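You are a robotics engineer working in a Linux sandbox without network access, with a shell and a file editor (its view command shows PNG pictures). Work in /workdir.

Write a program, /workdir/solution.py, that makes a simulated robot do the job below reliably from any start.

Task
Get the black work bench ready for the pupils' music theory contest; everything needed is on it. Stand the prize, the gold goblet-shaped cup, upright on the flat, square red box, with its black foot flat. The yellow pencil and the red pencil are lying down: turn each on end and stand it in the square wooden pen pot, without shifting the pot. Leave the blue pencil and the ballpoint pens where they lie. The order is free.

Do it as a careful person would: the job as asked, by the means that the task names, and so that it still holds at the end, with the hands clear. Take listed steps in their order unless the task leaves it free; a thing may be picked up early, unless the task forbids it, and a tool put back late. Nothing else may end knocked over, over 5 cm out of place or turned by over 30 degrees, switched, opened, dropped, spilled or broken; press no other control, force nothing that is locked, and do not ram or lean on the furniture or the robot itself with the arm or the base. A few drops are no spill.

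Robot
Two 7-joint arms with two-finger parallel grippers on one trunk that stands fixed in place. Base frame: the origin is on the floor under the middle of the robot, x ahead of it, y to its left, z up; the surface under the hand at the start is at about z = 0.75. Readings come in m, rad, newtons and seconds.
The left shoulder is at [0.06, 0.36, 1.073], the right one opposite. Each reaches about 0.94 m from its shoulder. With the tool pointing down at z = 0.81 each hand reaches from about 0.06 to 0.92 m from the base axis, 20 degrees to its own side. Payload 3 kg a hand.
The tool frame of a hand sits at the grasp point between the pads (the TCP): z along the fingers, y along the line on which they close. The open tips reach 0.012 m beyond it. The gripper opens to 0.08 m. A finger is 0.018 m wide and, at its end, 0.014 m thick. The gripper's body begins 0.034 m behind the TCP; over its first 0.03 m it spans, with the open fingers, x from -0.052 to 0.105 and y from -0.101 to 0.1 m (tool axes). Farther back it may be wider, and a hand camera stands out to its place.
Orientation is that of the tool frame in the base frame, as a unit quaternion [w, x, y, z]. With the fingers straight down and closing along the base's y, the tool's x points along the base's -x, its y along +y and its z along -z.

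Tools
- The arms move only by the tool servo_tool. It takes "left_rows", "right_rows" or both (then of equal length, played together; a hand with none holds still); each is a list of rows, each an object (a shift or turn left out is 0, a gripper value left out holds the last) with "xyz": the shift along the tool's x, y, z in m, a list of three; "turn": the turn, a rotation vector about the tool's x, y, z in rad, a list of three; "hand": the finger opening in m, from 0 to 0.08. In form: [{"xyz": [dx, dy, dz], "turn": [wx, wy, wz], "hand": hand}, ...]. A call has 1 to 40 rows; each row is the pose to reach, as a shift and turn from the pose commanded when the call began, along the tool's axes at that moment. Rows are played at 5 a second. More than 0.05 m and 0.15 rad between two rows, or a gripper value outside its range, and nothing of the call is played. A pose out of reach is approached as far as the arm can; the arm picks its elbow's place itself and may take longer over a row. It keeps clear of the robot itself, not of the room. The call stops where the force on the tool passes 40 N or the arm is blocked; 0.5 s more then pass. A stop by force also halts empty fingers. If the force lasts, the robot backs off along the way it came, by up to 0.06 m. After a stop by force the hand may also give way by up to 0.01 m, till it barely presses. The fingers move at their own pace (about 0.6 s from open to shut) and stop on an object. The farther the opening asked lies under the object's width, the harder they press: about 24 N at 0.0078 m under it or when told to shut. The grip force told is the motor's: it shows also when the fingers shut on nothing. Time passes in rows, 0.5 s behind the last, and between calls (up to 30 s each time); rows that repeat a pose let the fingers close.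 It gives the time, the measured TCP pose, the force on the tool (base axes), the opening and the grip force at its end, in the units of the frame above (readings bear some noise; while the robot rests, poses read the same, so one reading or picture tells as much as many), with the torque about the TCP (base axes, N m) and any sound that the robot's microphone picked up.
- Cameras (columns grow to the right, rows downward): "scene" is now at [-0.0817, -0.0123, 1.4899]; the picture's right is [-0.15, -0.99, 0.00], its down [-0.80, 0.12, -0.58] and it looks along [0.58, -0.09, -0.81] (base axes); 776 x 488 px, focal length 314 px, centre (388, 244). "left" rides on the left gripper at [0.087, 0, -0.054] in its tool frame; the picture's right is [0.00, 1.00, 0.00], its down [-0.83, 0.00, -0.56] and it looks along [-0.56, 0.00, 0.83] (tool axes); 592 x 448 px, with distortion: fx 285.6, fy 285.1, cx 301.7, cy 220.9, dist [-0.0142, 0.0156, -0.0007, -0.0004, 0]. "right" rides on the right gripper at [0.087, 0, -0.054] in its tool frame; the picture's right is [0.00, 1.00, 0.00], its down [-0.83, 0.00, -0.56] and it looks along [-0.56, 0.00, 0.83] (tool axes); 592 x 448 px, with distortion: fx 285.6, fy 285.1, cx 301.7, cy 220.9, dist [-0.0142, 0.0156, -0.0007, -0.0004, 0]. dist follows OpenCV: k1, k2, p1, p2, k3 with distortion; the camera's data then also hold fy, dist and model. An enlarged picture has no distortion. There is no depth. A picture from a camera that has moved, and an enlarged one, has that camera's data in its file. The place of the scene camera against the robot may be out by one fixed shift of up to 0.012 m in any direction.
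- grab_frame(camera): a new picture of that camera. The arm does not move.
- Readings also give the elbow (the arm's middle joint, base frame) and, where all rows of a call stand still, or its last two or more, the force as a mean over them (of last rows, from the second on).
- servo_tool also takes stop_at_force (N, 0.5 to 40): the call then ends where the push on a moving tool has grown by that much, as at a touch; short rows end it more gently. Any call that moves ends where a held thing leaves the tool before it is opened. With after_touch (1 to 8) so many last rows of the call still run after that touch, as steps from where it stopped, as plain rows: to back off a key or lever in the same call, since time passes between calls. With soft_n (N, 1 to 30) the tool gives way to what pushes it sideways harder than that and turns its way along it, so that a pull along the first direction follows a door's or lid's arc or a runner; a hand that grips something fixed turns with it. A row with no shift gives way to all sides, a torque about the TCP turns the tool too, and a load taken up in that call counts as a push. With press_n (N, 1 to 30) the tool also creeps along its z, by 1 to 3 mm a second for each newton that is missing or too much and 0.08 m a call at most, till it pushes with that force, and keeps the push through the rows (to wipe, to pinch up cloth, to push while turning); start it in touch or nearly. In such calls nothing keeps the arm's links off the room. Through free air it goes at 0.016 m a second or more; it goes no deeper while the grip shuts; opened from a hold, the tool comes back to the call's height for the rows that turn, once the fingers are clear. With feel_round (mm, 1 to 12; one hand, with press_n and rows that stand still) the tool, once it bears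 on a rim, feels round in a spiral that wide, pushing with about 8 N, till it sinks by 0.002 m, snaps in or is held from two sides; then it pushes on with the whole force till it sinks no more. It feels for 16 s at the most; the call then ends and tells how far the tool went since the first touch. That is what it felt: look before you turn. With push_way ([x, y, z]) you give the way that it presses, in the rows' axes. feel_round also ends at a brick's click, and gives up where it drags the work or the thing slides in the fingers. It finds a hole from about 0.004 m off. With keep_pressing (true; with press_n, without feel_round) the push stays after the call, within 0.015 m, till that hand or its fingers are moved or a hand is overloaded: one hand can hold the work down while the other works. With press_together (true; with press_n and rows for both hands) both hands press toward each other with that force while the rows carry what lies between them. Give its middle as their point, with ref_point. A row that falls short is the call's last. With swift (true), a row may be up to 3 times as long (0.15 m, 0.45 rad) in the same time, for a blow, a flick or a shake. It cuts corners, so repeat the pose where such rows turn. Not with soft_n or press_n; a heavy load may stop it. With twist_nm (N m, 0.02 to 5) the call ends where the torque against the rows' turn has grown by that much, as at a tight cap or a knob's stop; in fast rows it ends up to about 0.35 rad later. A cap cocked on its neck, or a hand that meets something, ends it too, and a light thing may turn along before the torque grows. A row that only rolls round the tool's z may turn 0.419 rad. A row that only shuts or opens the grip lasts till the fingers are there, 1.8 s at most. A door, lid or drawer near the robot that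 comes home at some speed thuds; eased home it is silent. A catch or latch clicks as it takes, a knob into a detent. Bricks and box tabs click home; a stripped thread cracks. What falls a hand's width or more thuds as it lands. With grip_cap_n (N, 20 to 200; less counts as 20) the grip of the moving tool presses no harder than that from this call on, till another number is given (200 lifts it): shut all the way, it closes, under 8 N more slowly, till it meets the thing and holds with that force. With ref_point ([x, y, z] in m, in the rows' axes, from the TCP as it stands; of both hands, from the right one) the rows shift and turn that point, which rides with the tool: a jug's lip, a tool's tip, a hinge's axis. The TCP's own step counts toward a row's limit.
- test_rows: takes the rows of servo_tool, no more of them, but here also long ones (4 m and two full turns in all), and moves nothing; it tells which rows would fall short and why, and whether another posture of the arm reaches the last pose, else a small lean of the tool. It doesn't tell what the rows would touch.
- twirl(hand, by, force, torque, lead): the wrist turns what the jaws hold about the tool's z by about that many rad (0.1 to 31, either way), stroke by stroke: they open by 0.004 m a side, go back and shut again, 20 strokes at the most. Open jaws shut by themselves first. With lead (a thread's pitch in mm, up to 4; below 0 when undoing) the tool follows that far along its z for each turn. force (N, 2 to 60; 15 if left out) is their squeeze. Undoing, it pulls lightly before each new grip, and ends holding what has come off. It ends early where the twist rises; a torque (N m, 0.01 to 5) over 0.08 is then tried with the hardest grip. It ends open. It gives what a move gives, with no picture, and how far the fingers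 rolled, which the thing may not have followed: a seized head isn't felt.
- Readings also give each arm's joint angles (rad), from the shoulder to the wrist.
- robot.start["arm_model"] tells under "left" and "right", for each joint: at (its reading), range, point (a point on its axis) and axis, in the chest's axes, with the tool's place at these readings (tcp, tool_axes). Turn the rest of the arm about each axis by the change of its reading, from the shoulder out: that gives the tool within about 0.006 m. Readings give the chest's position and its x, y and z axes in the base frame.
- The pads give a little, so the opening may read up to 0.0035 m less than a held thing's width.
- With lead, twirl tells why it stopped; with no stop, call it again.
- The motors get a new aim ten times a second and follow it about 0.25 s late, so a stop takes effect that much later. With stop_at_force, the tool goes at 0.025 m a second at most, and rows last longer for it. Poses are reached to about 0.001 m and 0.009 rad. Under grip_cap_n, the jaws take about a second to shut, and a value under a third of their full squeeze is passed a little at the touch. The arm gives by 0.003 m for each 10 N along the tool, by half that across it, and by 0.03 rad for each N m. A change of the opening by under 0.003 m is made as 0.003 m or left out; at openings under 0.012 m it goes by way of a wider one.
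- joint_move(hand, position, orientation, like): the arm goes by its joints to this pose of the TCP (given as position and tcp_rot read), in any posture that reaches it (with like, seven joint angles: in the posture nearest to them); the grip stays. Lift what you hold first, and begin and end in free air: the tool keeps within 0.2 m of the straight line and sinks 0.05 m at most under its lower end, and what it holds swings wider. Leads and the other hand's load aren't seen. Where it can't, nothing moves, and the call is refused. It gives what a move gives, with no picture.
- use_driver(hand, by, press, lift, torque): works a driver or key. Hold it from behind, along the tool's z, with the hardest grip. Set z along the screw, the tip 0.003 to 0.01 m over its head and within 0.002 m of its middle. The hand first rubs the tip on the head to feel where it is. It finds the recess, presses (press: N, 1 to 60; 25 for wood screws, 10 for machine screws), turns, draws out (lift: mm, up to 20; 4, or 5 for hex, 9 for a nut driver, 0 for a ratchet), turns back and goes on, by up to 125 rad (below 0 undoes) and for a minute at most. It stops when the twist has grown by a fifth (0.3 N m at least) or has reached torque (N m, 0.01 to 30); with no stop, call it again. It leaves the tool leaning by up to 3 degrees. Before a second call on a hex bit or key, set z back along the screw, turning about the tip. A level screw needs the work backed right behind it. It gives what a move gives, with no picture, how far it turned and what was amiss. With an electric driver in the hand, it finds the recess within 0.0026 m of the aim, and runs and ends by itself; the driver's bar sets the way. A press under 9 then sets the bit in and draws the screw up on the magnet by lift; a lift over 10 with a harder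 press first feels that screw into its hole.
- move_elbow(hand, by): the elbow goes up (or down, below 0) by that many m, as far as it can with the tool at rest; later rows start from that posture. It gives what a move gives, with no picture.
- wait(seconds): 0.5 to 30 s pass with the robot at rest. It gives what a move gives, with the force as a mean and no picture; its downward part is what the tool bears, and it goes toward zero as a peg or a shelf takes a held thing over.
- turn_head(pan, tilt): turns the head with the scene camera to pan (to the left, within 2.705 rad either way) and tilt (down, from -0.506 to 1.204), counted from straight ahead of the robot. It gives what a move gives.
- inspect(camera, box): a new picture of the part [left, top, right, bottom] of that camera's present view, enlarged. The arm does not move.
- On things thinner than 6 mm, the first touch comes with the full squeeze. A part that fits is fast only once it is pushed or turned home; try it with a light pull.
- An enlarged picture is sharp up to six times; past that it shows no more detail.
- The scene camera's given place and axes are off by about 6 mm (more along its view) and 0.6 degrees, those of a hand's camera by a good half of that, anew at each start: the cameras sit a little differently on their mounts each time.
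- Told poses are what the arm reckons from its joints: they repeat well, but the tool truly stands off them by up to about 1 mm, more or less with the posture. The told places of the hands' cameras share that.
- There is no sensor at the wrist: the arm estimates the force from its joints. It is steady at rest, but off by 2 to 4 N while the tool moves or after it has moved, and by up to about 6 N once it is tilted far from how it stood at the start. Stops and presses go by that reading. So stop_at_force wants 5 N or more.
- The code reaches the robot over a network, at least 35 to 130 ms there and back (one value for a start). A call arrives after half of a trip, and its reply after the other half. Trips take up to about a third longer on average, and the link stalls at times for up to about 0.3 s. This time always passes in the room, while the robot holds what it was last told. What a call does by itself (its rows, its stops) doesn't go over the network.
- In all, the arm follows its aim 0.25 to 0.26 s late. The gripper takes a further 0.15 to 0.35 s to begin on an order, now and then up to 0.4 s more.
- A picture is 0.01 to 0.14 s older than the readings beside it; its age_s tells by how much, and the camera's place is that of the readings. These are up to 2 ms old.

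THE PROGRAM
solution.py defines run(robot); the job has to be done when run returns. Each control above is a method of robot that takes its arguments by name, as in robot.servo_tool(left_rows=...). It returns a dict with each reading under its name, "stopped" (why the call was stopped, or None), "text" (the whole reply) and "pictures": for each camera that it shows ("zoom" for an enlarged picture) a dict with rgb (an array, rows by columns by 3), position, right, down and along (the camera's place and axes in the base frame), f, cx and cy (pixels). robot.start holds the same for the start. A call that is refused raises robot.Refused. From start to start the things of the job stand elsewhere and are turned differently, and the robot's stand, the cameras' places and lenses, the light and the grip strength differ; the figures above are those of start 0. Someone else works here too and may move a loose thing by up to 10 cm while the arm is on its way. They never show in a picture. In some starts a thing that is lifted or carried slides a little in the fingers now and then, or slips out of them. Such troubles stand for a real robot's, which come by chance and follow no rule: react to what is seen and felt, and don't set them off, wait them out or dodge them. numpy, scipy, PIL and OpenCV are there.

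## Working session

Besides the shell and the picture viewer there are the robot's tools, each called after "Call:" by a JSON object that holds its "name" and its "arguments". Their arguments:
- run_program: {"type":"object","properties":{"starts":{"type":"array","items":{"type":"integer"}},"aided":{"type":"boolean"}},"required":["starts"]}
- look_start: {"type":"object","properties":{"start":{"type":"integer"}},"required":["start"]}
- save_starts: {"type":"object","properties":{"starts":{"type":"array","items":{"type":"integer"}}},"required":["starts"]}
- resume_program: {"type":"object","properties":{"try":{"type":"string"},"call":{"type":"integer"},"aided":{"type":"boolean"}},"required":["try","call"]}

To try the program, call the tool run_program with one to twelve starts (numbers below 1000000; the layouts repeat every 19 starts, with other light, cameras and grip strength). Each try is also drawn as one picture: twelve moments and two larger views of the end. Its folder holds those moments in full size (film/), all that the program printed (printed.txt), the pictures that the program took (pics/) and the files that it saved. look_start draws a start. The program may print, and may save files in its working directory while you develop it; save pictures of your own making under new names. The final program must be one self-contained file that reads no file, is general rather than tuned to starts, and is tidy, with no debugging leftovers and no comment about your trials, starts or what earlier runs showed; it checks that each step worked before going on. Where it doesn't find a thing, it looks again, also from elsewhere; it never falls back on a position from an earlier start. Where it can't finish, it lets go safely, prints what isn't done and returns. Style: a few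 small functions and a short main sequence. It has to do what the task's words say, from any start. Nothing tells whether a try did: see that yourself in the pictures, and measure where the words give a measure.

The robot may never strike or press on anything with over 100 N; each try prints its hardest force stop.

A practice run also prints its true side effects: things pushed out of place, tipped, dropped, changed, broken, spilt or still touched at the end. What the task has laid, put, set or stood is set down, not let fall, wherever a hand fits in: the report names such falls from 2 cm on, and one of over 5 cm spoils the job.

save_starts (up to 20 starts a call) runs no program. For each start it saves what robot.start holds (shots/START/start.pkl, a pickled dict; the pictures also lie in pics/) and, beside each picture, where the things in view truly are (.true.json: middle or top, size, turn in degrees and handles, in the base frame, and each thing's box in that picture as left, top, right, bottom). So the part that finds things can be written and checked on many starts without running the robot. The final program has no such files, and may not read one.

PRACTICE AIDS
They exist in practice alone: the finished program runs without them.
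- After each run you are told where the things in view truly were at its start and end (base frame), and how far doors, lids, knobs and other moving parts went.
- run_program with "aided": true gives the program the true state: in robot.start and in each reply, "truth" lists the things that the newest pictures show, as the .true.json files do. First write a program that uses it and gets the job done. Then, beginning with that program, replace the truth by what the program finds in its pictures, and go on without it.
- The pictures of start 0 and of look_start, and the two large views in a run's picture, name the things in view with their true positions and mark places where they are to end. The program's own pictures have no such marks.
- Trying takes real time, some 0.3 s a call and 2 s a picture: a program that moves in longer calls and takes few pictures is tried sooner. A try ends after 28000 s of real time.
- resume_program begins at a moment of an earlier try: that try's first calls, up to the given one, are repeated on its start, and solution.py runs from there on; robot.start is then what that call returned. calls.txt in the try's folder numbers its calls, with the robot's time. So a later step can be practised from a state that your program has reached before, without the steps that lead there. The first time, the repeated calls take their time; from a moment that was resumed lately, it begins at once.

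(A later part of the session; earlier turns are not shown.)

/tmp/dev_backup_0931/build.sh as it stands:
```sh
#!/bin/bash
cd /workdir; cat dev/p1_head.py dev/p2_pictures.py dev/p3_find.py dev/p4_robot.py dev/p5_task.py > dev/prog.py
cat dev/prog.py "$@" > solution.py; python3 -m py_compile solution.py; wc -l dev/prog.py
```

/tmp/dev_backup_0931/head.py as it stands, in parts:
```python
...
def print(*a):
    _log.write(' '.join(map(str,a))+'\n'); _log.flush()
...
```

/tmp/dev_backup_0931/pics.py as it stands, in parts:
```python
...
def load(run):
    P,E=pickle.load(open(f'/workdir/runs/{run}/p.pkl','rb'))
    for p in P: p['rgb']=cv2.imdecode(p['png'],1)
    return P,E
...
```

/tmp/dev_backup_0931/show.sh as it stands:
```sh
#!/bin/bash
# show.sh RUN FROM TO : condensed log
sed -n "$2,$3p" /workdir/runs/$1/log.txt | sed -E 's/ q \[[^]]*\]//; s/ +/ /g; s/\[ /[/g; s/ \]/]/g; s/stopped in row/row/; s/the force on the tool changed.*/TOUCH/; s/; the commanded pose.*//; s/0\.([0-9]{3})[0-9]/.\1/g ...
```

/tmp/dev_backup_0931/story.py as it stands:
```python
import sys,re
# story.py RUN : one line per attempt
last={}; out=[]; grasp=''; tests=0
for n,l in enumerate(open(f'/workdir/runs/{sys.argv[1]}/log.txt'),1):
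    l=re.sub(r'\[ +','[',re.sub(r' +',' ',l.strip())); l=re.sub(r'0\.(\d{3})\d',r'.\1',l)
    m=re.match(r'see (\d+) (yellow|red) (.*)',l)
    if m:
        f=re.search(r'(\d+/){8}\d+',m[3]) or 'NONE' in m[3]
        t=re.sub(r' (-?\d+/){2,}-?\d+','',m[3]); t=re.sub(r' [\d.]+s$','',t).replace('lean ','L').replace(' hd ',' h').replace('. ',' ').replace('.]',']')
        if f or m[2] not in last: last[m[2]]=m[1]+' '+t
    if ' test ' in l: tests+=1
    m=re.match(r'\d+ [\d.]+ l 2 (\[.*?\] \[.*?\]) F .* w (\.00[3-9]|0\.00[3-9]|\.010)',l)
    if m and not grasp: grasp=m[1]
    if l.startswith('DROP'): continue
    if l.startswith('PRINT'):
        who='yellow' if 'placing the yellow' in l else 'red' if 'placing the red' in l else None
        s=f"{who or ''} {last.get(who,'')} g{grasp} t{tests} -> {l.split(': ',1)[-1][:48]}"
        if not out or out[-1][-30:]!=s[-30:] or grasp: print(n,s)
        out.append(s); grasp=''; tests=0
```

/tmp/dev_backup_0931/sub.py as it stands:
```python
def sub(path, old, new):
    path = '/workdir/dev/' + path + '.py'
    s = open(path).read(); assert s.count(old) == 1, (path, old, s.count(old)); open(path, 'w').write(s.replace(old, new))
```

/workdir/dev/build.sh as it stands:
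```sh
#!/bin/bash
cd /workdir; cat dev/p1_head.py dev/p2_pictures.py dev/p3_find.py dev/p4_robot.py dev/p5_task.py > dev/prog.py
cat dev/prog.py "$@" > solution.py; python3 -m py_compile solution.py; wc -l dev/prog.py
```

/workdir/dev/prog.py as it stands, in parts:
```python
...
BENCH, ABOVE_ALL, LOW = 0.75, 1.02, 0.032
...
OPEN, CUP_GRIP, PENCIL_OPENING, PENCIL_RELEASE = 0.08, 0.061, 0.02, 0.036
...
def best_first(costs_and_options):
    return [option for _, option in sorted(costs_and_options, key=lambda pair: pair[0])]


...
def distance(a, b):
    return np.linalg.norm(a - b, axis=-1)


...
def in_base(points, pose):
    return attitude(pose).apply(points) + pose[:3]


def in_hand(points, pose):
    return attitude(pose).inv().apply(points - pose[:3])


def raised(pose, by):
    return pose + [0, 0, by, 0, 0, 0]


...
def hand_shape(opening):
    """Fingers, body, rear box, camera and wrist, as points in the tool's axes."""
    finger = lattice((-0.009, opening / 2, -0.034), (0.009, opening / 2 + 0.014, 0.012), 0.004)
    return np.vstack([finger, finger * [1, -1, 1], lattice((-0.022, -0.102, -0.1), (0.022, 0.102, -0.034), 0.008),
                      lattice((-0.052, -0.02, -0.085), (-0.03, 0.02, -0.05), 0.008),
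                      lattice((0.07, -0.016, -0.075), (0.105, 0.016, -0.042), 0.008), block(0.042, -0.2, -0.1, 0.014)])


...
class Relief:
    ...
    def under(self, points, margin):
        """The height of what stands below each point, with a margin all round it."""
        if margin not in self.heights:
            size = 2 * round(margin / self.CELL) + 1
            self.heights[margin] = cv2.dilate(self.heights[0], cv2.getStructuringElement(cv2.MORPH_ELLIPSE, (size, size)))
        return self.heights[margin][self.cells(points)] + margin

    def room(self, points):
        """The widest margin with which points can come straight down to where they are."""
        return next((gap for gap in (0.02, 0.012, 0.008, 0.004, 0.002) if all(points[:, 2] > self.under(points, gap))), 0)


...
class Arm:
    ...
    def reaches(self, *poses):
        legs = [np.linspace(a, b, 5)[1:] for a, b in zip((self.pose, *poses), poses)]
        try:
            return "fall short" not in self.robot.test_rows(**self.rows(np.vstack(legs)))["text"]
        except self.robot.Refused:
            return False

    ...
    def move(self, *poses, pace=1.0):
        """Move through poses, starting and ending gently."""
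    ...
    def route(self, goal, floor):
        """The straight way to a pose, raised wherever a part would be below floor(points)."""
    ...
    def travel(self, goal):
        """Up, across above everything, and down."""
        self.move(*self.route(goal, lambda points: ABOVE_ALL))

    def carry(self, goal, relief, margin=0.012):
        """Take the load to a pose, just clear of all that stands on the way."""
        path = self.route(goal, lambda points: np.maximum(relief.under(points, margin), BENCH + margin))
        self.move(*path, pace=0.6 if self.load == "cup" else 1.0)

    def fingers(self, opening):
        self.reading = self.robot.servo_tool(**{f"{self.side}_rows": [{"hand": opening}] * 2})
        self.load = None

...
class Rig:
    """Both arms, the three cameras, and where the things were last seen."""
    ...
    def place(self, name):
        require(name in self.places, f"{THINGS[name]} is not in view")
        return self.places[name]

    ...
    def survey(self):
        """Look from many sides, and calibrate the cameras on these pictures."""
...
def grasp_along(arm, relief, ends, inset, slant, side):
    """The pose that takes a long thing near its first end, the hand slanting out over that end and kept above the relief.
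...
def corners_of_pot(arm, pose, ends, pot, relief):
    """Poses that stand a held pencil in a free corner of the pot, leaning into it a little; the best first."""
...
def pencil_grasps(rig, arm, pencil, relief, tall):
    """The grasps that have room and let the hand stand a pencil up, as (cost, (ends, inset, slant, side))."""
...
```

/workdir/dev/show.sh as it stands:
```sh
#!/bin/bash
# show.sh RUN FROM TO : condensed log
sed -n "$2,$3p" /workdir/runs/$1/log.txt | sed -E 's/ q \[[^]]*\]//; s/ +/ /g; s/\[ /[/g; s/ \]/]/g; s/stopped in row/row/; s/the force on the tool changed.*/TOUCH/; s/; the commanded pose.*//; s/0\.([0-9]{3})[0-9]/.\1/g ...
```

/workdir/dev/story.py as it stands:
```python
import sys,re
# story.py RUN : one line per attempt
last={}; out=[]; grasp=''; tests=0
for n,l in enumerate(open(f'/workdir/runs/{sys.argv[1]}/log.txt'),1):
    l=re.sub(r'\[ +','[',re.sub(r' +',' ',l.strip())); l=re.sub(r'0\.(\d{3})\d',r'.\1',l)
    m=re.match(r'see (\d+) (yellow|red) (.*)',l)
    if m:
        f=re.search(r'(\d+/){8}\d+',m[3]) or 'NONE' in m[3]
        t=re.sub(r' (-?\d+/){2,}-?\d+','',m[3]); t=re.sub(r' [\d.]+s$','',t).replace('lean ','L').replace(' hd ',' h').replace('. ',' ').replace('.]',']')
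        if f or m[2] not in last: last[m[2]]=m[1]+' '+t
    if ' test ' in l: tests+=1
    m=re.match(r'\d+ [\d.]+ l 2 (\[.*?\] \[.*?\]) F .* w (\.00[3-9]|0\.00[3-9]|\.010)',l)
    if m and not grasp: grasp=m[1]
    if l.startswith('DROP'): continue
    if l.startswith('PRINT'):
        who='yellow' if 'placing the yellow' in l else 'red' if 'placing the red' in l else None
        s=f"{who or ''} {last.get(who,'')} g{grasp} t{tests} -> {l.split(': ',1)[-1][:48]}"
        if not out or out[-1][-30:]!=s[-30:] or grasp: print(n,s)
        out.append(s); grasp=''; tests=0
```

Call:
{"name": "run_program", "arguments": {"starts": [25,35], "aided": true}}

```text
start 25: the program ran to its end; ended at 675 s after 683 calls; force stops 1, the hardest at 40 N; side effects: none; picture: runs/024_start25/film.png
truly, at the start (base frame, m): cup trophy middle [0.559, -0.191, 0.85], turned 151.0 degrees; medal box middle [0.667, -0.356, 0.767], turned 124.0 degrees; pencil middle [0.81, 0.252, 0.754], turned -6.0 degrees; pencil middle [0.81, 0.217, 0.754], turned -2.0 degrees; pen pot middle [0.64, 0.13, 0.795], turned 0.0 degrees
truly, at the end (base frame, m): cup trophy middle [0.559, -0.191, 0.85], turned 151.0 degrees; medal box middle [0.667, -0.356, 0.767], turned 124.0 degrees; pencil middle [0.811, 0.256, 0.754], turned -7.0 degrees; pencil middle [0.75, 0.171, 0.754], turned 108.0 degrees; label printer power key middle [0.774, -0.394, 0.776], slid to -0.0 (shut 0.0, open 0.003); label printer clear key middle [0.774, -0.44, 0.776], slid to -0.0 (shut 0.0, open 0.003); label printer letter z key middle [0.799, -0.392, 0.776], slid to -0.0 (shut 0.0, open 0.003); label printer letter x key middle [0.799, -0.409, 0.776], slid to -0.0 (shut 0.0, open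 0.003); label printer letter c key middle [0.799, -0.426, 0.776], slid to -0.0 (shut 0.0, open 0.003); label printer letter a key middle [0.817, -0.387, 0.776], slid to -0.0 (shut 0.0, open 0.003); label printer letter v key middle [0.799, -0.443, 0.776], slid to -0.0 (shut 0.0, open 0.003); label printer letter s key middle [0.817, -0.404, 0.776], slid to -0.0 (shut 0.0, open 0.003); label printer letter d key middle [0.817, -0.421, 0.776], slid to -0.0 (shut 0.0, open 0.003); label printer letter b key middle [0.799, -0.46, 0.776], slid to -0.0 (shut 0.0, open 0.003); label printer letter f key middle [0.817, -0.438, 0.776], slid to -0.0 (shut 0.0, open 0.003); label printer letter q key middle [0.835, -0.382, 0.776], slid to -0.0 (shut 0.0, open 0.003)
truly, parts that move: label printer power key slides from 0 (shut) to 3 (open) mm: -0 at the start, -0 to -0 on the way, -0 at the end; label printer clear key slides from 0 (shut) to 3 (open) mm: -0 at the start, -0 to -0 on the way, -0 at the end; label printer letter z key slides from 0 (shut) to 3 (open) mm: -0 at the start, -0 to -0 on the way, -0 at the end; label printer letter x key slides from 0 (shut) to 3 (open) mm: -0 at the start, -0 to -0 on the way, -0 at the end; label printer letter c key slides from 0 (shut) to 3 (open) mm: -0 at the start, -0 to -0 on the way, -0 at the end; label printer letter a key slides from 0 (shut) to 3 (open) mm: -0 at the start, -0 to -0 on the way, -0 at the end; label printer letter v key slides from 0 (shut) to 3 (open) mm: -0 at the start, -0 to -0 on the way, -0 at the end; label printer letter s key slides from 0 (shut) to 3 (open) mm: -0 at the start, -0 to -0 on the way, -0 at the end

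start 35: the program ran to its end; ended at 411 s after 217 calls; force stops 1, the hardest at 51 N; side effects: none; picture: runs/024_start35/film.png
truly, at the start (base frame, m): cup trophy middle [0.41, -0.208, 0.85], turned -38.0 degrees; medal box middle [0.57, -0.372, 0.767], turned 92.0 degrees; pencil middle [0.71, 0.202, 0.754], turned -6.0 degrees; pen pot top [0.54, 0.08, 0.755], turned 0.0 degrees; pencil middle [0.71, 0.167, 0.754], turned -2.0 degrees; pen pot middle [0.54, 0.08, 0.795], turned 0.0 degrees; pencil middle [0.71, 0.132, 0.754], turned 2.0 degrees; air conditioner remote battery cover middle [0.654, -0.01, 0.78], turned to 0.0 degrees (shut 0.0, open 115.0); air conditioner remote cooler key middle [0.702, 0.006, 0.774], slid to -0.0 (shut 0.0, open 0.003); air conditioner remote warmer key middle [0.726, 0.006, 0.774], slid to -0.0 (shut 0.0, open 0.003); air conditioner remote timer key middle [0.702, -0.026, 0.774], slid to -0.0 (shut 0.0, open 0.003); air conditioner remote power key middle [0.75, 0.006, 0.774], slid to -0.0 (shut 0.0, open 0.003); air conditioner remote middle [0.72, -0.01, 0.761], turned -90.0 degrees; air conditioner remote swing key middle [0.726, -0.026, 0.774], slid to -0.0 (shut 0.0, open 0.003); mobile phone home key middle [0.666, -0.307, 0.759], slid to -0.0 (shut 0.0, open 0.001); battery tester test key middle [0.663, -0.17, 0.774], slid to -0.0 (shut 0.0, open 0.003)
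truly, at the end (base frame, m): cup trophy middle [0.41, -0.208, 0.85], turned -38.0 degrees; medal box middle [0.57, -0.372, 0.767], turned 92.0 degrees; pencil middle [0.71, 0.202, 0.754], turned -6.0 degrees; pen pot top [0.541, 0.08, 0.755], turned 0.0 degrees; pencil middle [0.574, 0.113, 0.835], turned -129.0 degrees; label printer power key middle [0.674, -0.444, 0.776], slid to -0.0 (shut 0.0, open 0.003); label printer letter z key middle [0.699, -0.442, 0.776], slid to -0.0 (shut 0.0, open 0.003); label printer letter a key middle [0.717, -0.437, 0.776], slid to -0.0 (shut 0.0, open 0.003); label printer letter q key middle [0.735, -0.432, 0.776], slid to -0.0 (shut 0.0, open 0.003); label printer letter w key middle [0.735, -0.449, 0.776], slid to -0.0 (shut 0.0, open 0.003); mobile phone home key middle [0.666, -0.307, 0.759], slid to -0.0 (shut 0.0, open 0.001); mobile phone middle [0.73, -0.3, 0.754], turned -84.0 degrees; label printer battery cover middle [0.801, -0.455, 0.782], turned to 0.0 degrees (shut 0.0, open 115.0); battery tester test key middle [0.663, -0.17, 0.774], slid to -0.0 (shut 0.0, open 0.003); label printer middle [0.762, -0.51, 0.771], turned -90.0 degrees; label printer print key middle [0.674, -0.565, 0.776], slid to -0.0 (shut 0.0, open 0.003)
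truly, parts that move: air conditioner remote battery cover turns from 0 (shut) to 115 (open) degrees: 0 at the start, 0 to 0 on the way, 0 at the end; air conditioner remote cooler key slides from 0 (shut) to 3 (open) mm: -0 at the start, -0 to -0 on the way, -0 at the end; air conditioner remote warmer key slides from 0 (shut) to 3 (open) mm: -0 at the start, -0 to -0 on the way, -0 at the end; air conditioner remote timer key slides from 0 (shut) to 3 (open) mm: -0 at the start, -0 to -0 on the way, -0 at the end; air conditioner remote power key slides from 0 (shut) to 3 (open) mm: -0 at the start, -0 to -0 on the way, -0 at the end; air conditioner remote swing key slides from 0 (shut) to 3 (open) mm: -0 at the start, -0 to -0 on the way, -0 at the end; mobile phone home key slides from 0 (shut) to 1 (open) mm: -0 at the start, -0 to -0 on the way, -0 at the end; battery tester test key slides from 0 (shut) to 3 (open) mm: -0 at the start, -0 to -0 on the way, -0 at the end
```

```bash
cd /workdir && for r in 024_start25 024_start35; do echo == $r; python3 dev/story.py $r | cut -c1-190; grep TRUTH runs/$r/log.txt | uniq; done
```

```text
== 024_start25
60 red 8 [.819 .216 .753] L90 h-2 ERR [10 -0 -0] -2/30 g[0.762 .219 .764] [-181.6 -15.1 -0.1] t25 -> laid 0.058 0.044 -45
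103 red 23 [.698 .173 .753] L90 h-45 ERR [-6 7 -0] 135/30 g t14 -> no grasp on the red pencil has room and is in re
558 red 95 [.760 .182 .754] L90 h-80 ERR [-1 9 0] 100/36 g t51 -> the fingers cannot get beside the red pencil
644 red 107 [.760 .183 .754] L89 h-80 ERR [-2 9 0] 100/36 g t55 -> no grasp on the red pencil has room and is in re
663   g t0 -> the red pencil
TRUTH l(0.810 0.252 0.754 -6) l(0.810 0.217 0.754 -2) t(0.640 0.130 0.795 0) l(0.810 0.182 0.754 2)
TRUTH l(0.810 0.252 0.754 -6) l(0.704 0.167 0.754 135) t(0.640 0.130 0.795 0) l(0.810 0.182 0.754 2)
TRUTH l(0.810 0.252 0.754 -6) l(0.727 0.188 0.754 128) t(0.640 0.130 0.795 0) l(0.816 0.185 0.754 -2)
TRUTH l(0.810 0.252 0.754 -6) l(0.749 0.171 0.754 105) t(0.640 0.130 0.795 0) l(0.827 0.187 0.754 -5)
TRUTH l(0.811 0.253 0.754 -7) l(0.762 0.174 0.754 100) t(0.640 0.130 0.795 0) l(0.842 0.188 0.754 -8)
TRUTH l(0.810 0.253 0.754 -7) l(0.762 0.174 0.754 100) t(0.640 0.130 0.795 0) l(0.842 0.188 0.754 -8)
TRUTH l(0.811 0.256 0.754 -7) l(0.750 0.171 0.754 108) t(0.640 0.130 0.795 0) l(0.842 0.188 0.754 -8)
== 024_start35
42 red 8 [.720 .166 0.754 ] L90 h-2 ERR [11 -0 -0] -2/30 g[0.663 .169 .764] [-3. 15.1 0.4] t6 -> laid 0.054 0.0 -90
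73 red 23 [.594 0.08 .754] L89 h90 ERR [-0 -10 1] -90/30 g t4 -> stopped in row 19 (left hand): the force on the 
113 red 35 [.594 .080 .754] L89 h90 ERR [-0 -10 1] -90/30 g[.594 .147 0.765 ] [90. -44.9 0.3] t5 -> laid 0.05 0.052 -45
152 red 50 [.594 .079 .754] L89 h90 ERR [-0 -10 1] -90/30 g[.594 .148 .765] [90. -45.1 0. ] t5 -> laid 0.175 0.062 2
207   g[.594 .148 .765] [89.9 -45.4 0.1] t4 -> PRINT All in place.
TRUTH l(0.710 0.202 0.754 -6) l(0.710 0.167 0.754 -2) t(0.540 0.080 0.795 0) l(0.710 0.132 0.754 2)
TRUTH l(0.710 0.202 0.754 -6) l(0.595 0.090 0.754 -90) t(0.540 0.080 0.795 0) l(0.710 0.132 0.754 2)
TRUTH l(0.710 0.202 0.754 -6) l(0.595 0.090 0.754 -90) t(0.541 0.080 0.795 0) l(0.710 0.132 0.754 2)
TRUTH l(0.710 0.202 0.754 -6) l(0.574 0.113 0.835 -129)
```

```bash
cd /workdir && dev/show.sh 024_start35 60 73 | cut -c1-260; grep -n "passed its" runs/024_start25/log.txt | cut -c1-200;  dev/show.sh 024_start25 122 175 | grep -v "see" | sed -E 's/left hand would fall short: row ([0-9]+)[0-9, ]*/SHORT \1/; s/\(1 is at the shoulder\)//; s/another posture.*//; s/no clear.*//' | cut -c1-140 | head -50
```

```text
 see 23 red [.594 0.08 .754] lean 89 hd 90 39/157/68/136/58/165/126/51/57 ERR [-0. -10. 1.] -90/30 1.8s
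TRUTH l(0.710 0.202 0.754 -6) l(0.595 0.090 0.754 -90) t(0.540 0.080 0.795 0) l(0.710 0.132 0.754 2)
67 135.3 r 7 [0.62 -.230 1.1401] [90.2 0.1 0.2] F [0.1, -1.4, 0.1] w .080 0.0 
68 test 8 left hand would fall short: row 4, 5, 6, 7, 8 (row 4: joint 2, 7 at its end (1 is at the shoulder); short by 0.001 m and 0.122 rad; another posture of the arm r
69 test 8 left hand would fall short: row 5, 6, 7, 8 (row 5: joint 2, 7 at its end (1 is at the shoulder); short by 0.058 m and 0.052 rad; another posture of the arm reac
70 test 8 left hand would fall short: row 4, 5, 6, 7, 8 (row 4: the arm would meet the other arm; short by 0.022 m and 0.052 rad; another posture of the arm reaches the l
71 137.0 l 2 [.660 .360 1.1289] [-90. 5. 0.2] F [0.4, 0.1, -0.4] w .019 0.0 
72 139.6 l 0 [.660 0.36 1.1302] [-90.1 5.3 0.1] F [-1.0, -0.3, 0.6] w .019 0.0 
73 140.8 l 3 [0.659 .359 1.1301] [-90.1 4.8 0.1] F [1.6, 1.5, -0.1] w .019 0.0 
 see 26 red [.594 .080 .754] lean 89 hd 90 60/120/134 ERR [-1. -9. 1.] -90/30 0.4s
 see 26 pot [.539 .082 0.795] yaw 90.5 84/54/53 0.1s
77 test 12 ok
78 146.6 l 19 [.593 .143 .848] [0.5 -35.3 -0.6] F [1.6, 1.2, 0.6] w .019 0.1 row 19 (left hand): the force on the tool passed its limit at 51 N (the readings are from aft
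PRINT While placing the red pencil: row 19 (left hand): the force on the tool passed its limit at 51 N (the readings are from after the stop)
101:107 160.2 l 15 [0.6684 0.2355 0.7669] [ 45.4 -35.1   0. ] F [-1.4, -1.0, 0.6] w 0.0012 2.4 q [-0.4  1.   0.6  1.5 -0.1  1.1  0.9] 7 stopped in row 13 (left hand): the force on the tool passed its 
TRUTH l(0.810 0.252 0.754 -6) l(0.727 0.188 0.754 128) t(0.640 0.130 0.795 0) l(0.816 0.185 0.754 -2)
130 213.7 r 11 [.720 -.110 1.1397] [89.7 0.1 0.2] F [-0.5, -0.7, 0.4] w 0.08 0.2 
131 test 8 ok
132 test 20 SHORT 16(row 16: joint 2, 7 at its end ; short by 0.011 m and 1.134 rad; 
133 test 20 SHORT 16(row 16: joint 3, 6 at its end ; short by 0.01 m and 1.187 rad; 
134 test 20 SHORT 16(row 16: joint 2, 7 at its end ; short by 0.013 m and 1.309 rad; 
135 test 8 SHORT 4(row 4: joint 3, 7 at its end ; short by 0.004 m and 0.559 rad; 
136 test 8 SHORT 4(row 4: joint 3, 7 at its end ; short by 0.006 m and 0.698 rad; 
137 test 8 SHORT 4(row 4: joint 3, 7 at its end ; short by 0.006 m and 0.698 rad; 
138 test 8 SHORT 4(row 4: joint 3, 7 at its end ; short by 0.007 m and 0.89 rad; 
139 test 8 SHORT 4(row 4: joint 3, 7 at its end ; short by 0.007 m and 0.89 rad; 
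140 test 8 ok
141 test 20 SHORT 16(row 16: joint 2, 7 at its end ; short by 0.01 m and 1.169 rad; 
142 test 20 SHORT 16(row 16: joint 2, 7 at its end ; short by 0.011 m and 1.361 rad; 
143 test 20 SHORT 16(row 16: joint 2, 7 at its end ; short by 0.012 m and 1.344 rad; 
144 test 8 ok
145 test 20 SHORT 16(row 16: joint 3, 6 at its end ; short by 0.009 m and 1.187 rad; 
146 test 20 SHORT 16(row 16: joint 2, 7 at its end ; short by 0.011 m and 1.396 rad; 
147 test 20 SHORT 16(row 16: joint 2, 7 at its end ; short by 0.012 m and 1.344 rad; 
148 test 8 SHORT 4(row 4: joint 3, 7 at its end ; short by 0.003 m and 0.436 rad; 
149 test 8 SHORT 4(row 4: joint 3, 7 at its end ; short by 0.004 m and 0.541 rad; 
150 test 8 SHORT 4(row 4: the arm is stretched; short by 0.064 m and 0.262 rad; 
151 test 8 SHORT 4(row 4: the arm is stretched; short by 0.046 m and 0.175 rad; 
152 test 8 SHORT 4(row 4: the arm is stretched; short by 0.058 m and 0.244 rad; 
153 217.4 l 2 [.660 .360 1.13] [-90.2 4.8 -0.1] F [-0.7, 0.1, -0.9] w 0.02 0.1 
154 219.9 l 0 [.660 .359 1.1303] [-90.1 5.2 0.] F [-0.3, 0.2, 0.5] w 0.02 0.1 
158 test 12 ok
159 224.8 l 13 [.640 .260 .822] [-97.5 -0.1 0.1] F [-0.8, -0.3, 0.1] w 0.02 0.0 
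160 226.2 l 2 [.640 .260 0.823] [-97.5 -0.1 0.1] F [-1.0, 0.0, -0.2] w 0.0 28.7 
161 231.0 l 21 [0.641 .260 .764] [-97.5 -0.1 0.1] F [-0.1, 0.2, 1.3] w 0.0 28.8 7 
162 236.6 l 25 [.709 .250 .764] [-97.5 -0.1 0.1] F [-0.9, 0.8, 0.0] w 0.0 28.9 7 
PRINT While placing the red pencil: no grasp on the red pencil has room and is in reach
163 240.0 l 14 [.711 .249 1.1201] [-97.6 -0.1 -0.2] F [-2.0, 0.0, -0.8] w 0.0 28.6 
164 241.7 l 0 [.660 .359 1.1298] [-90.2 5. 0.2] F [-0.5, -0.9, 0.7] w 0.0 28.6 
165 242.9 l 3 [.659 0.36 1.1297] [-89.8 4.9 0.1] F [-0.3, 0.5, 0.6] w 0.0 28.4 
166 245.6 r 0 [.660 -.360 1.1298] [89.9 4.8 0.1] F [-0.4, 0.1, 1.0] w 0.08 0.0 
167 246.8 r 3 [.659 -.359 1.1306] [89.9 5.4 -0.1] F [-0.6, -0.3, 1.3] w 0.08 0.1 
168 250.4 l 15 [.520 .150 1.1308] [0. 4.9 0.1] F [-1.3, 0.1, -0.3] w 0.0 29.1 
170 254.2 l 15 [0.68 .159 1.1] [-80.1 -30. -0.4] F [-1.0, 0.6, 0.9] w 0.0 29.0 
172 258.1 l 15 [.759 .140 1.1199] [-165. -30.3 0.] F [-1.6, 0.3, -1.2] w 0.0 28.2 
174 261.7 l 14 [.659 .359 1.1294] [-89.7 5.2 0.2] F [-0.4, -1.1, -0.7] w 0.0 28.7 
176 265.5 r 15 [0.519 -.151 1.1293] [0.1 5. -0.1] F [1.1, -0.5, 1.8] w 0.08 0.1 
178 269.3 r 15 [.680 -.159 1.0994] [80. -30. 0.1] F [0.5, 0.3, 1.9] w 0.08 0.2 
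180 273.2 r 15 [.759 -.138 1.1202] [164.9 -30. 0.3] F [0.0, 0.4, 0.8] w 0.08 0.2 
182 276.8 r 14 [.660 -.361 1.1291] [90.1 4.9 -0.4] F [1.4, 0.8, 0.2] w 0.08 0.0 
CAL {'left': [-1, 3, 3, 4, 1, 6], 'right': [-4, 2, 7, 0, -3, -1], 'scene': [1, -8, -10, 4, -3, -12]}
TRUTH l(0.810 0.252 0.754 -6) l(0.749 0.171 0.754 105) t(0.640 0.130 0.795 0) l(0.827 0.187 0.754 -5)
```

```bash
cd /workdir && cat > dev/exp7.py <<'EOF'

# ---- experiment: coverage of the grasp planner, no motion
def _run(robot):
    rig = Rig(robot); rig.survey(); arm = rig.left; pot = rig.place('pot')
    rig.right.travel(np.array([pot[0] + 0.08, pot[1] - 0.24, 1.14, 90, 0, 0]))
    del rig.places['yellow']
    rng = np.random.default_rng(1); out = []
    relief, tall = rig.relief(but='red'), rig.relief(but='red', over=LOW)
    while len(out) < 40:
        c = np.r_[pot[:2] + rng.uniform([-0.06, -0.04], [0.2, 0.16]), BENCH + 0.0035]; h = rng.uniform(0, np.pi)
        pencil = c + np.outer([0.07, -0.07], [np.cos(h), np.sin(h), 0])
        shaft = np.linspace(*pencil, 40)
        if (relief.under(shaft, 0.004) > BENCH).any() or np.abs(shaft[:, :2] - pot[:2]).max(1).min() < 0.045: continue
        res = []
        for ends, *style in best_first(pencil_grasps(rig, arm, pencil, relief, tall))[:8]:
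            pose = grasp_along(arm, tall, ends, *style); way = [raised(pose, 0.25), pose]
            r = dict(pose=pose, style=style, room=relief.room(in_base(hand_shape(PENCIL_OPENING), pose)), ok=arm.reaches(*way), goals=[])
            res.append(r)
            if r['ok']:
                seen = []
                for goal in corners_of_pot(arm, pose, in_hand(ends, pose), pot, relief):
                    if all(abs(goal[3] - y) > 7 for y in seen):
                        seen.append(goal[3]); r['goals'].append((goal, arm.reaches(*way, raised(pose, 0.05), raised(goal, 0.12), goal)))
                if any(ok for _, ok in r['goals']): break
        out.append((c - pot[:3], np.degrees(h), res))
    _pk.dump(out, open('cov.pkl', 'wb'))
EOF
dev/build.sh dev/wrap.py dev/exp7.py
```

```text
885 dev/prog.py
```

Call:
{"name": "run_program", "arguments": {"starts": [25,35], "aided": true}}

```text
start 25: the program ran to its end; ended at 93 s after 386 calls; force stops 0; side effects: none; picture: runs/025_start25/film.png
truly, at the start (base frame, m): cup trophy middle [0.559, -0.191, 0.85], turned 151.0 degrees; medal box middle [0.667, -0.356, 0.767], turned 124.0 degrees; pencil middle [0.81, 0.252, 0.754], turned -6.0 degrees; pencil middle [0.81, 0.217, 0.754], turned -2.0 degrees; pen pot middle [0.64, 0.13, 0.795], turned 0.0 degrees
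truly, at the end (base frame, m): cup trophy middle [0.559, -0.191, 0.85], turned 151.0 degrees; medal box middle [0.667, -0.356, 0.767], turned 124.0 degrees; pencil middle [0.81, 0.252, 0.754], turned -6.0 degrees; pencil middle [0.81, 0.217, 0.754], turned -2.0 degrees; battery tester test key middle [0.763, -0.12, 0.774], slid to -0.0 (shut 0.0, open 0.003); battery tester middle [0.798, -0.12, 0.761], turned -90.0 degrees; battery tester bay spring middle [0.83, -0.095, 0.768], slid to -0.0 (shut 0.0, open 0.003); air conditioner remote battery cover middle [0.754, 0.04, 0.78], turned to 0.0 degrees (shut 0.0, open 115.0); air conditioner remote timer key middle [0.802, 0.024, 0.774], slid to -0.0 (shut 0.0, open 0.003); air conditioner remote swing key middle [0.826, 0.024, 0.774], slid to -0.0 (shut 0.0, open 0.003); mobile phone home key middle [0.766, -0.257, 0.759], slid to -0.0 (shut 0.0, open 0.001); air conditioner remote cooler key middle [0.802, 0.056, 0.774], slid to -0.0 (shut 0.0, open 0.003); air conditioner remote mode key middle [0.85, 0.024, 0.774], slid to -0.0 (shut 0.0, open 0.003); pen pot middle [0.64, 0.13, 0.795], turned 0.0 degrees; air conditioner remote warmer key middle [0.826, 0.056, 0.774], slid to -0.0 (shut 0.0, open 0.003); air conditioner remote middle [0.82, 0.04, 0.761], turned -90.0 degrees
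truly, parts that move: label printer power key slides from 0 (shut) to 3 (open) mm: -0 at the start, -0 to -0 on the way, -0 at the end; label printer clear key slides from 0 (shut) to 3 (open) mm: -0 at the start, -0 to -0 on the way, -0 at the end; label printer letter z key slides from 0 (shut) to 3 (open) mm: -0 at the start, -0 to -0 on the way, -0 at the end; label printer letter x key slides from 0 (shut) to 3 (open) mm: -0 at the start, -0 to -0 on the way, -0 at the end; label printer letter c key slides from 0 (shut) to 3 (open) mm: -0 at the start, -0 to -0 on the way, -0 at the end; label printer letter a key slides from 0 (shut) to 3 (open) mm: -0 at the start, -0 to -0 on the way, -0 at the end; label printer letter v key slides from 0 (shut) to 3 (open) mm: -0 at the start, -0 to -0 on the way, -0 at the end; label printer letter s key slides from 0 (shut) to 3 (open) mm: -0 at the start, -0 to -0 on the way, -0 at the end

start 35: the program ran to its end; ended at 87 s after 356 calls; force stops 0; side effects: none; picture: runs/025_start35/film.png
truly, at the start (base frame, m): cup trophy middle [0.41, -0.208, 0.85], turned -38.0 degrees; medal box middle [0.57, -0.372, 0.767], turned 92.0 degrees; pencil middle [0.71, 0.202, 0.754], turned -6.0 degrees; pen pot top [0.54, 0.08, 0.755], turned 0.0 degrees; pencil middle [0.71, 0.167, 0.754], turned -2.0 degrees; pen pot middle [0.54, 0.08, 0.795], turned 0.0 degrees; pencil middle [0.71, 0.132, 0.754], turned 2.0 degrees; air conditioner remote battery cover middle [0.654, -0.01, 0.78], turned to 0.0 degrees (shut 0.0, open 115.0); air conditioner remote cooler key middle [0.702, 0.006, 0.774], slid to -0.0 (shut 0.0, open 0.003); air conditioner remote warmer key middle [0.726, 0.006,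 0.774], slid to -0.0 (shut 0.0, open 0.003); air conditioner remote timer key middle [0.702, -0.026, 0.774], slid to -0.0 (shut 0.0, open 0.003); air conditioner remote power key middle [0.75, 0.006, 0.774], slid to -0.0 (shut 0.0, open 0.003); air conditioner remote middle [0.72, -0.01, 0.761], turned -90.0 degrees; air conditioner remote swing key middle [0.726, -0.026, 0.774], slid to -0.0 (shut 0.0, open 0.003); mobile phone home key middle [0.666, -0.307, 0.759], slid to -0.0 (shut 0.0, open 0.001); battery tester test key middle [0.663, -0.17, 0.774], slid to -0.0 (shut 0.0, open 0.003)
truly, at the end (base frame, m): cup trophy middle [0.41, -0.208, 0.85], turned -38.0 degrees; medal box middle [0.57, -0.372, 0.767], turned 92.0 degrees; pencil middle [0.71, 0.202, 0.754], turned -6.0 degrees; pen pot top [0.54, 0.08, 0.755], turned 0.0 degrees; pencil middle [0.71, 0.167, 0.754], turned -2.0 degrees; battery tester test key middle [0.663, -0.17, 0.774], slid to -0.0 (shut 0.0, open 0.003); battery tester middle [0.698, -0.17, 0.761], turned -90.0 degrees; battery tester bay spring middle [0.73, -0.145, 0.768], slid to -0.0 (shut 0.0, open 0.003); air conditioner remote battery cover middle [0.654, -0.01, 0.78], turned to 0.0 degrees (shut 0.0, open 115.0); air conditioner remote timer key middle [0.702, -0.026, 0.774], slid to -0.0 (shut 0.0, open 0.003); air conditioner remote swing key middle [0.726, -0.026, 0.774], slid to -0.0 (shut 0.0, open 0.003); air conditioner remote cooler key middle [0.702, 0.006, 0.774], slid to -0.0 (shut 0.0, open 0.003); air conditioner remote mode key middle [0.75, -0.026, 0.774], slid to -0.0 (shut 0.0, open 0.003); mobile phone home key middle [0.666, -0.307, 0.759], slid to -0.0 (shut 0.0, open 0.001); air conditioner remote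 warmer key middle [0.726, 0.006, 0.774], slid to -0.0 (shut 0.0, open 0.003); air conditioner remote middle [0.72, -0.01, 0.761], turned -90.0 degrees
truly, parts that move: air conditioner remote battery cover turns from 0 (shut) to 115 (open) degrees: 0 at the start, 0 to 0 on the way, 0 at the end; air conditioner remote cooler key slides from 0 (shut) to 3 (open) mm: -0 at the start, -0 to -0 on the way, -0 at the end; air conditioner remote warmer key slides from 0 (shut) to 3 (open) mm: -0 at the start, -0 to -0 on the way, -0 at the end; air conditioner remote timer key slides from 0 (shut) to 3 (open) mm: -0 at the start, -0 to -0 on the way, -0 at the end; air conditioner remote power key slides from 0 (shut) to 3 (open) mm: -0 at the start, -0 to -0 on the way, -0 at the end; air conditioner remote swing key slides from 0 (shut) to 3 (open) mm: -0 at the start, -0 to -0 on the way, -0 at the end; mobile phone home key slides from 0 (shut) to 1 (open) mm: -0 at the start, -0 to -0 on the way, -0 at the end; battery tester test key slides from 0 (shut) to 3 (open) mm: -0 at the start, -0 to -0 on the way, -0 at the end
```

```bash
cd /workdir && cat > /tmp/cov.py <<'EOF'
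import pickle,sys,numpy as np
for run in sys.argv[1:]:
    out=pickle.load(open(f'/workdir/runs/{run}/cov.pkl','rb')); print('==',run)
    T={}
    for c,h,res in out:
        for r in res:
            for g,ok in r['goals']: T.setdefault((int(np.sign(g[4])),int(round(g[3]/15)*15)),[]).append(ok)
        if not(res and any(ok for _,ok in res[-1]['goals']) and res[-1]['room']):
            print(np.round(c[:2],3),round(h),' '.join('%d/%d/x%.2f%s%s'%(r['pose'][3],r['pose'][4],r['pose'][0],'' if r['room'] else 'NR','!' if not r['ok'] else '(%d/%d)'%(sum(o for _,o in r['goals']),len(r['goals']))) for r in res))
    print({k:'%d/%d'%(sum(v),len(v)) for k,v in sorted(T.items())})
EOF
python3 /tmp/cov.py 025_start25 025_start35
```

```text
== 025_start25
[0.013 0.057] 177 -3/-45/x0.71! -3/-45/x0.72NR! -183/24/x0.72NR(1/6)
[0.142 0.083] 165 -14/-15/x0.84NR! -14/-8/x0.84NR! -14/-15/x0.85NR! -14/-15/x0.82NR! -14/-24/x0.84NR! -14/-8/x0.85NR! -14/-8/x0.82NR! -14/-24/x0.85NR!
[ 0.145 -0.002] 144 -35/-15/x0.83NR! -35/-15/x0.84NR! -35/-8/x0.83NR! -35/-15/x0.82NR! -35/-24/x0.83NR! -35/-8/x0.84NR! -35/-8/x0.82NR! -35/-24/x0.84NR!
[0.039 0.061] 3 -176/15/x0.74NR(0/7) -176/15/x0.74NR(0/7) -176/24/x0.74NR(0/5) 3/-35/x0.74NR! 3/-35/x0.74NR! 3/-45/x0.74NR! -176/8/x0.74NR(0/7) -176/24/x0.74NR!
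[ 0.155 -0.028] 17 16/-15/x0.85! 16/-8/x0.85! 16/-15/x0.86! 16/-15/x0.84! 16/-24/x0.85! 16/-8/x0.86! -163/15/x0.85! 16/-8/x0.84!
[0.15  0.117] 165 -15/-15/x0.85! -15/-8/x0.85! -15/-15/x0.85! -15/-15/x0.83! -15/-24/x0.85! -15/-8/x0.85! -15/-8/x0.83! -15/-24/x0.85!
[ 0.136 -0.027] 30 29/-15/x0.83! 29/-8/x0.83! 29/-15/x0.83! 29/-15/x0.81! 29/-24/x0.83! -150/14/x0.83! 29/-8/x0.83! 29/-8/x0.81!
{(-1, -210): '0/39', (-1, 60): '15/23', (-1, 75): '16/21', (-1, 90): '0/21', (-1, 105): '0/39', (1, -150): '1/1', (1, -135): '4/4', (1, -120): '17/17', (1, -105): '17/17', (1, -90): '17/17', (1, -75): '19/19', (1, -60): '18/18', (1, -45): '17/17', (1, -30): '3/17', (1, -15): '5/5', (1, 0): '1/1'}
== 025_start35
[ 0.058 -0.013] 73 -107/-45/x0.58! -107/15/x0.62NR(3/7)
[0.142 0.083] 165 -14/-15/x0.74NR(6/7)
[ 0.145 -0.002] 144 -35/-15/x0.73NR! -35/-15/x0.74NR! -35/-8/x0.73NR(6/7)
[0.137 0.079] 165 -14/-15/x0.73NR(6/7)
[0.039 0.061] 3 -176/15/x0.64NR(2/7)
[0.17  0.023] 4 3/-15/x0.77NR! 3/-8/x0.77NR(6/7)
{(-1, -210): '0/35', (-1, 60): '19/19', (-1, 75): '18/18', (-1, 90): '0/18', (-1, 105): '15/35', (1, -150): '1/1', (1, -135): '3/3', (1, -120): '22/22', (1, -105): '22/22', (1, -90): '22/22', (1, -75): '23/23', (1, -60): '23/23', (1, -45): '22/22', (1, -30): '2/22', (1, -15): '2/2', (1, 0): '1/1'}
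```

```bash
cd /workdir && python3 - <<'EOF'
import sys; sys.path.insert(0,'/workdir/dev')
from sub import sub
sub('p5_task','''            for goal in corners_of_pot(arm, pose, in_hand(ends, pose), rig.place("pot"), relief)[:3]:
                if arm.reaches(*way, raised(pose, 0.05), raised(goal, 0.12), goal):
                    return ends, style
''','''            goals = corners_of_pot(arm, pose, in_hand(ends, pose), rig.place("pot"), relief)
            for goal in {round(goal[3] / 15): goal for goal in goals}.values():
                if arm.reaches(*way, raised(pose, 0.05), raised(goal, 0.12), goal):
                    return ends, style
''')
sub('p5_task','(0.012, 0.004, 0.026)','(0.012, 0.004, 0.026, 0.04)')
sub('p5_task','(0, -0.9, 0.9), (22, -35, -45)','(0, -0.9, 0.9), (22, -22)')
sub('p5_task','''        upper = hand[hand[:, 2] < (-0.03 if abs(poses[0, 4]) > 1 else 1)]
        if hits.any(0).mean() < hits[0].mean() + 0.15 and all(
''','''        upper = hand[hand[:, 2] < (-0.03 if abs(poses[0, 4]) > 1 else 1)]
        if not np.any(hits & ~hits[0] & (distance(sweep, sweep[0]) > 0.008)) and all(
''')
sub('p5_task','default=50) + abs(poses[0, 4]) / 20 + rig','default=50) + rig')
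sub('p5_task','''        if arm.reaches(raised(start, 0.06), start, end):
            rig.tried.append(start)
            arm.carry(raised(start, 0.06), rig.relief(), margin=0.03)
            arm.fingers(0.0)
''','''        if arm.reaches(raised(start, 0.1), start, end):
            rig.tried.append(start)
            arm.fingers(0.0)
            arm.carry(start, rig.relief(), margin=0.03)
''')
sub('p4_robot','''        """The straight way to a pose, raised wherever a part would be below floor(points)."""''','''        """The straight way to a pose or above it, raised wherever a part would be below floor(points)."""''')
sub('p4_robot','        return [*path, goal]\n','        return path\n')
sub('p4_robot','self.move(*self.route(goal, lambda points: ABOVE_ALL))','self.move(*self.route(goal, lambda points: ABOVE_ALL), goal)')
sub('p4_robot','"""Take the load to a pose, just clear of all that stands on the way."""','"""Go to a pose or above it, with the hand and its load just clear of all that stands on the way."""')
sub('p4_robot','self.carry(raised(self.picked_at, 0.04), relief, margin=0.04)','self.carry(self.picked_at, relief, margin=0.04)')
sub('drop2','[(0.058, 0.044, -45, 0.85), (0.054, 0.0, -90, 0.85), (0.0, -0.056, 0, 0.85)]','[(0.058, 0.044, -45, 0.85), (0.054, 0.0, -90, 0.85)]')
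sub('drop2','[(0.054, 0.0, -90, 0.85), (0.05, 0.052, -45, 0.85), (0.175, 0.062, 2, 0.772)]','[(0.175, 0.064, 2, 0.772), (0.048, 0.048, -45, 0.85), (0.054, 0.0, -90, 0.85)]')
EOF
python3 /tmp/t.py | grep -v "^  [0-9]" | cut -c1-90; dev/build.sh dev/wrap.py dev/drop2.py
```

```text
[0.691, 0.173, 0.7535] -47 grasps 8 [(np.float64(15.1), (0.004, 35, -1), array([   0.646, 
  n 3
    6.2 [0.741 0.083] [0.743 0.153] [-182.    0.]
    8.7 [0.741 0.083] [0.743 0.133] [-182.    0.]
    11.1 [0.605 0.229] [0.655 0.227] [-92.  -0.]
[0.705, 0.167, 0.7535] -46 grasps 12 [(np.float64(12.4), (0.004, 24, -1), array([  0.751, 
  n 0
[0.725, 0.195, 0.7535] -52 grasps 9 [(np.float64(10.3), (0.004, 35, -1), array([  0.684,  
  n 2
    4.5 [0.679 0.239] [0.695 0.252] [-142.   22.]
    4.5 [0.679 0.239] [0.695 0.252] [ 38. -22.]
[0.815, 0.198, 0.7535] 2 grasps 49 [(np.float64(20.2), (0.012, 15, -1), array([0.873, 0.2 
  n 12
    4.7 [0.815 0.189] [0.814 0.229] [-88.  22.]
    4.7 [0.815 0.189] [0.814 0.229] [ 92. -22.]
    6.1 [0.815 0.189] [0.815 0.209] [-88.  22.]
[0.82, 0.191, 0.7535] 0 grasps 49 [(np.float64(20.3), (0.012, 15, -1), array([0.878, 0.191
  n 8
    4.9 [0.82  0.182] [0.82  0.202] [-90.  22.]
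    4.9 [0.82  0.182] [0.82  0.222] [-90.  22.]
    4.9 [0.82  0.182] [0.82  0.202] [ 90. -22.]
[0.64, 0.178, 0.7535] 0 grasps 2 [(np.float64(14.0), (0.004, 45, -1), array([   0.574,    
  n 0
[0.688, 0.13, 0.7535] 90 grasps 2 [(np.float64(15.6), (0.004, 45, -1), array([ 0.688,  0.1
  n 0
[0.592, 0.13, 0.7535] 90 grasps 2 [(np.float64(12.8), (0.004, 45, -1), array([ 0.592,  0.1
  n 0
[0.64, 0.082, 0.7535] 0 grasps 2 [(np.float64(14.0), (0.004, 45, -1), array([   0.574,    
  n 0
886 dev/prog.py
```

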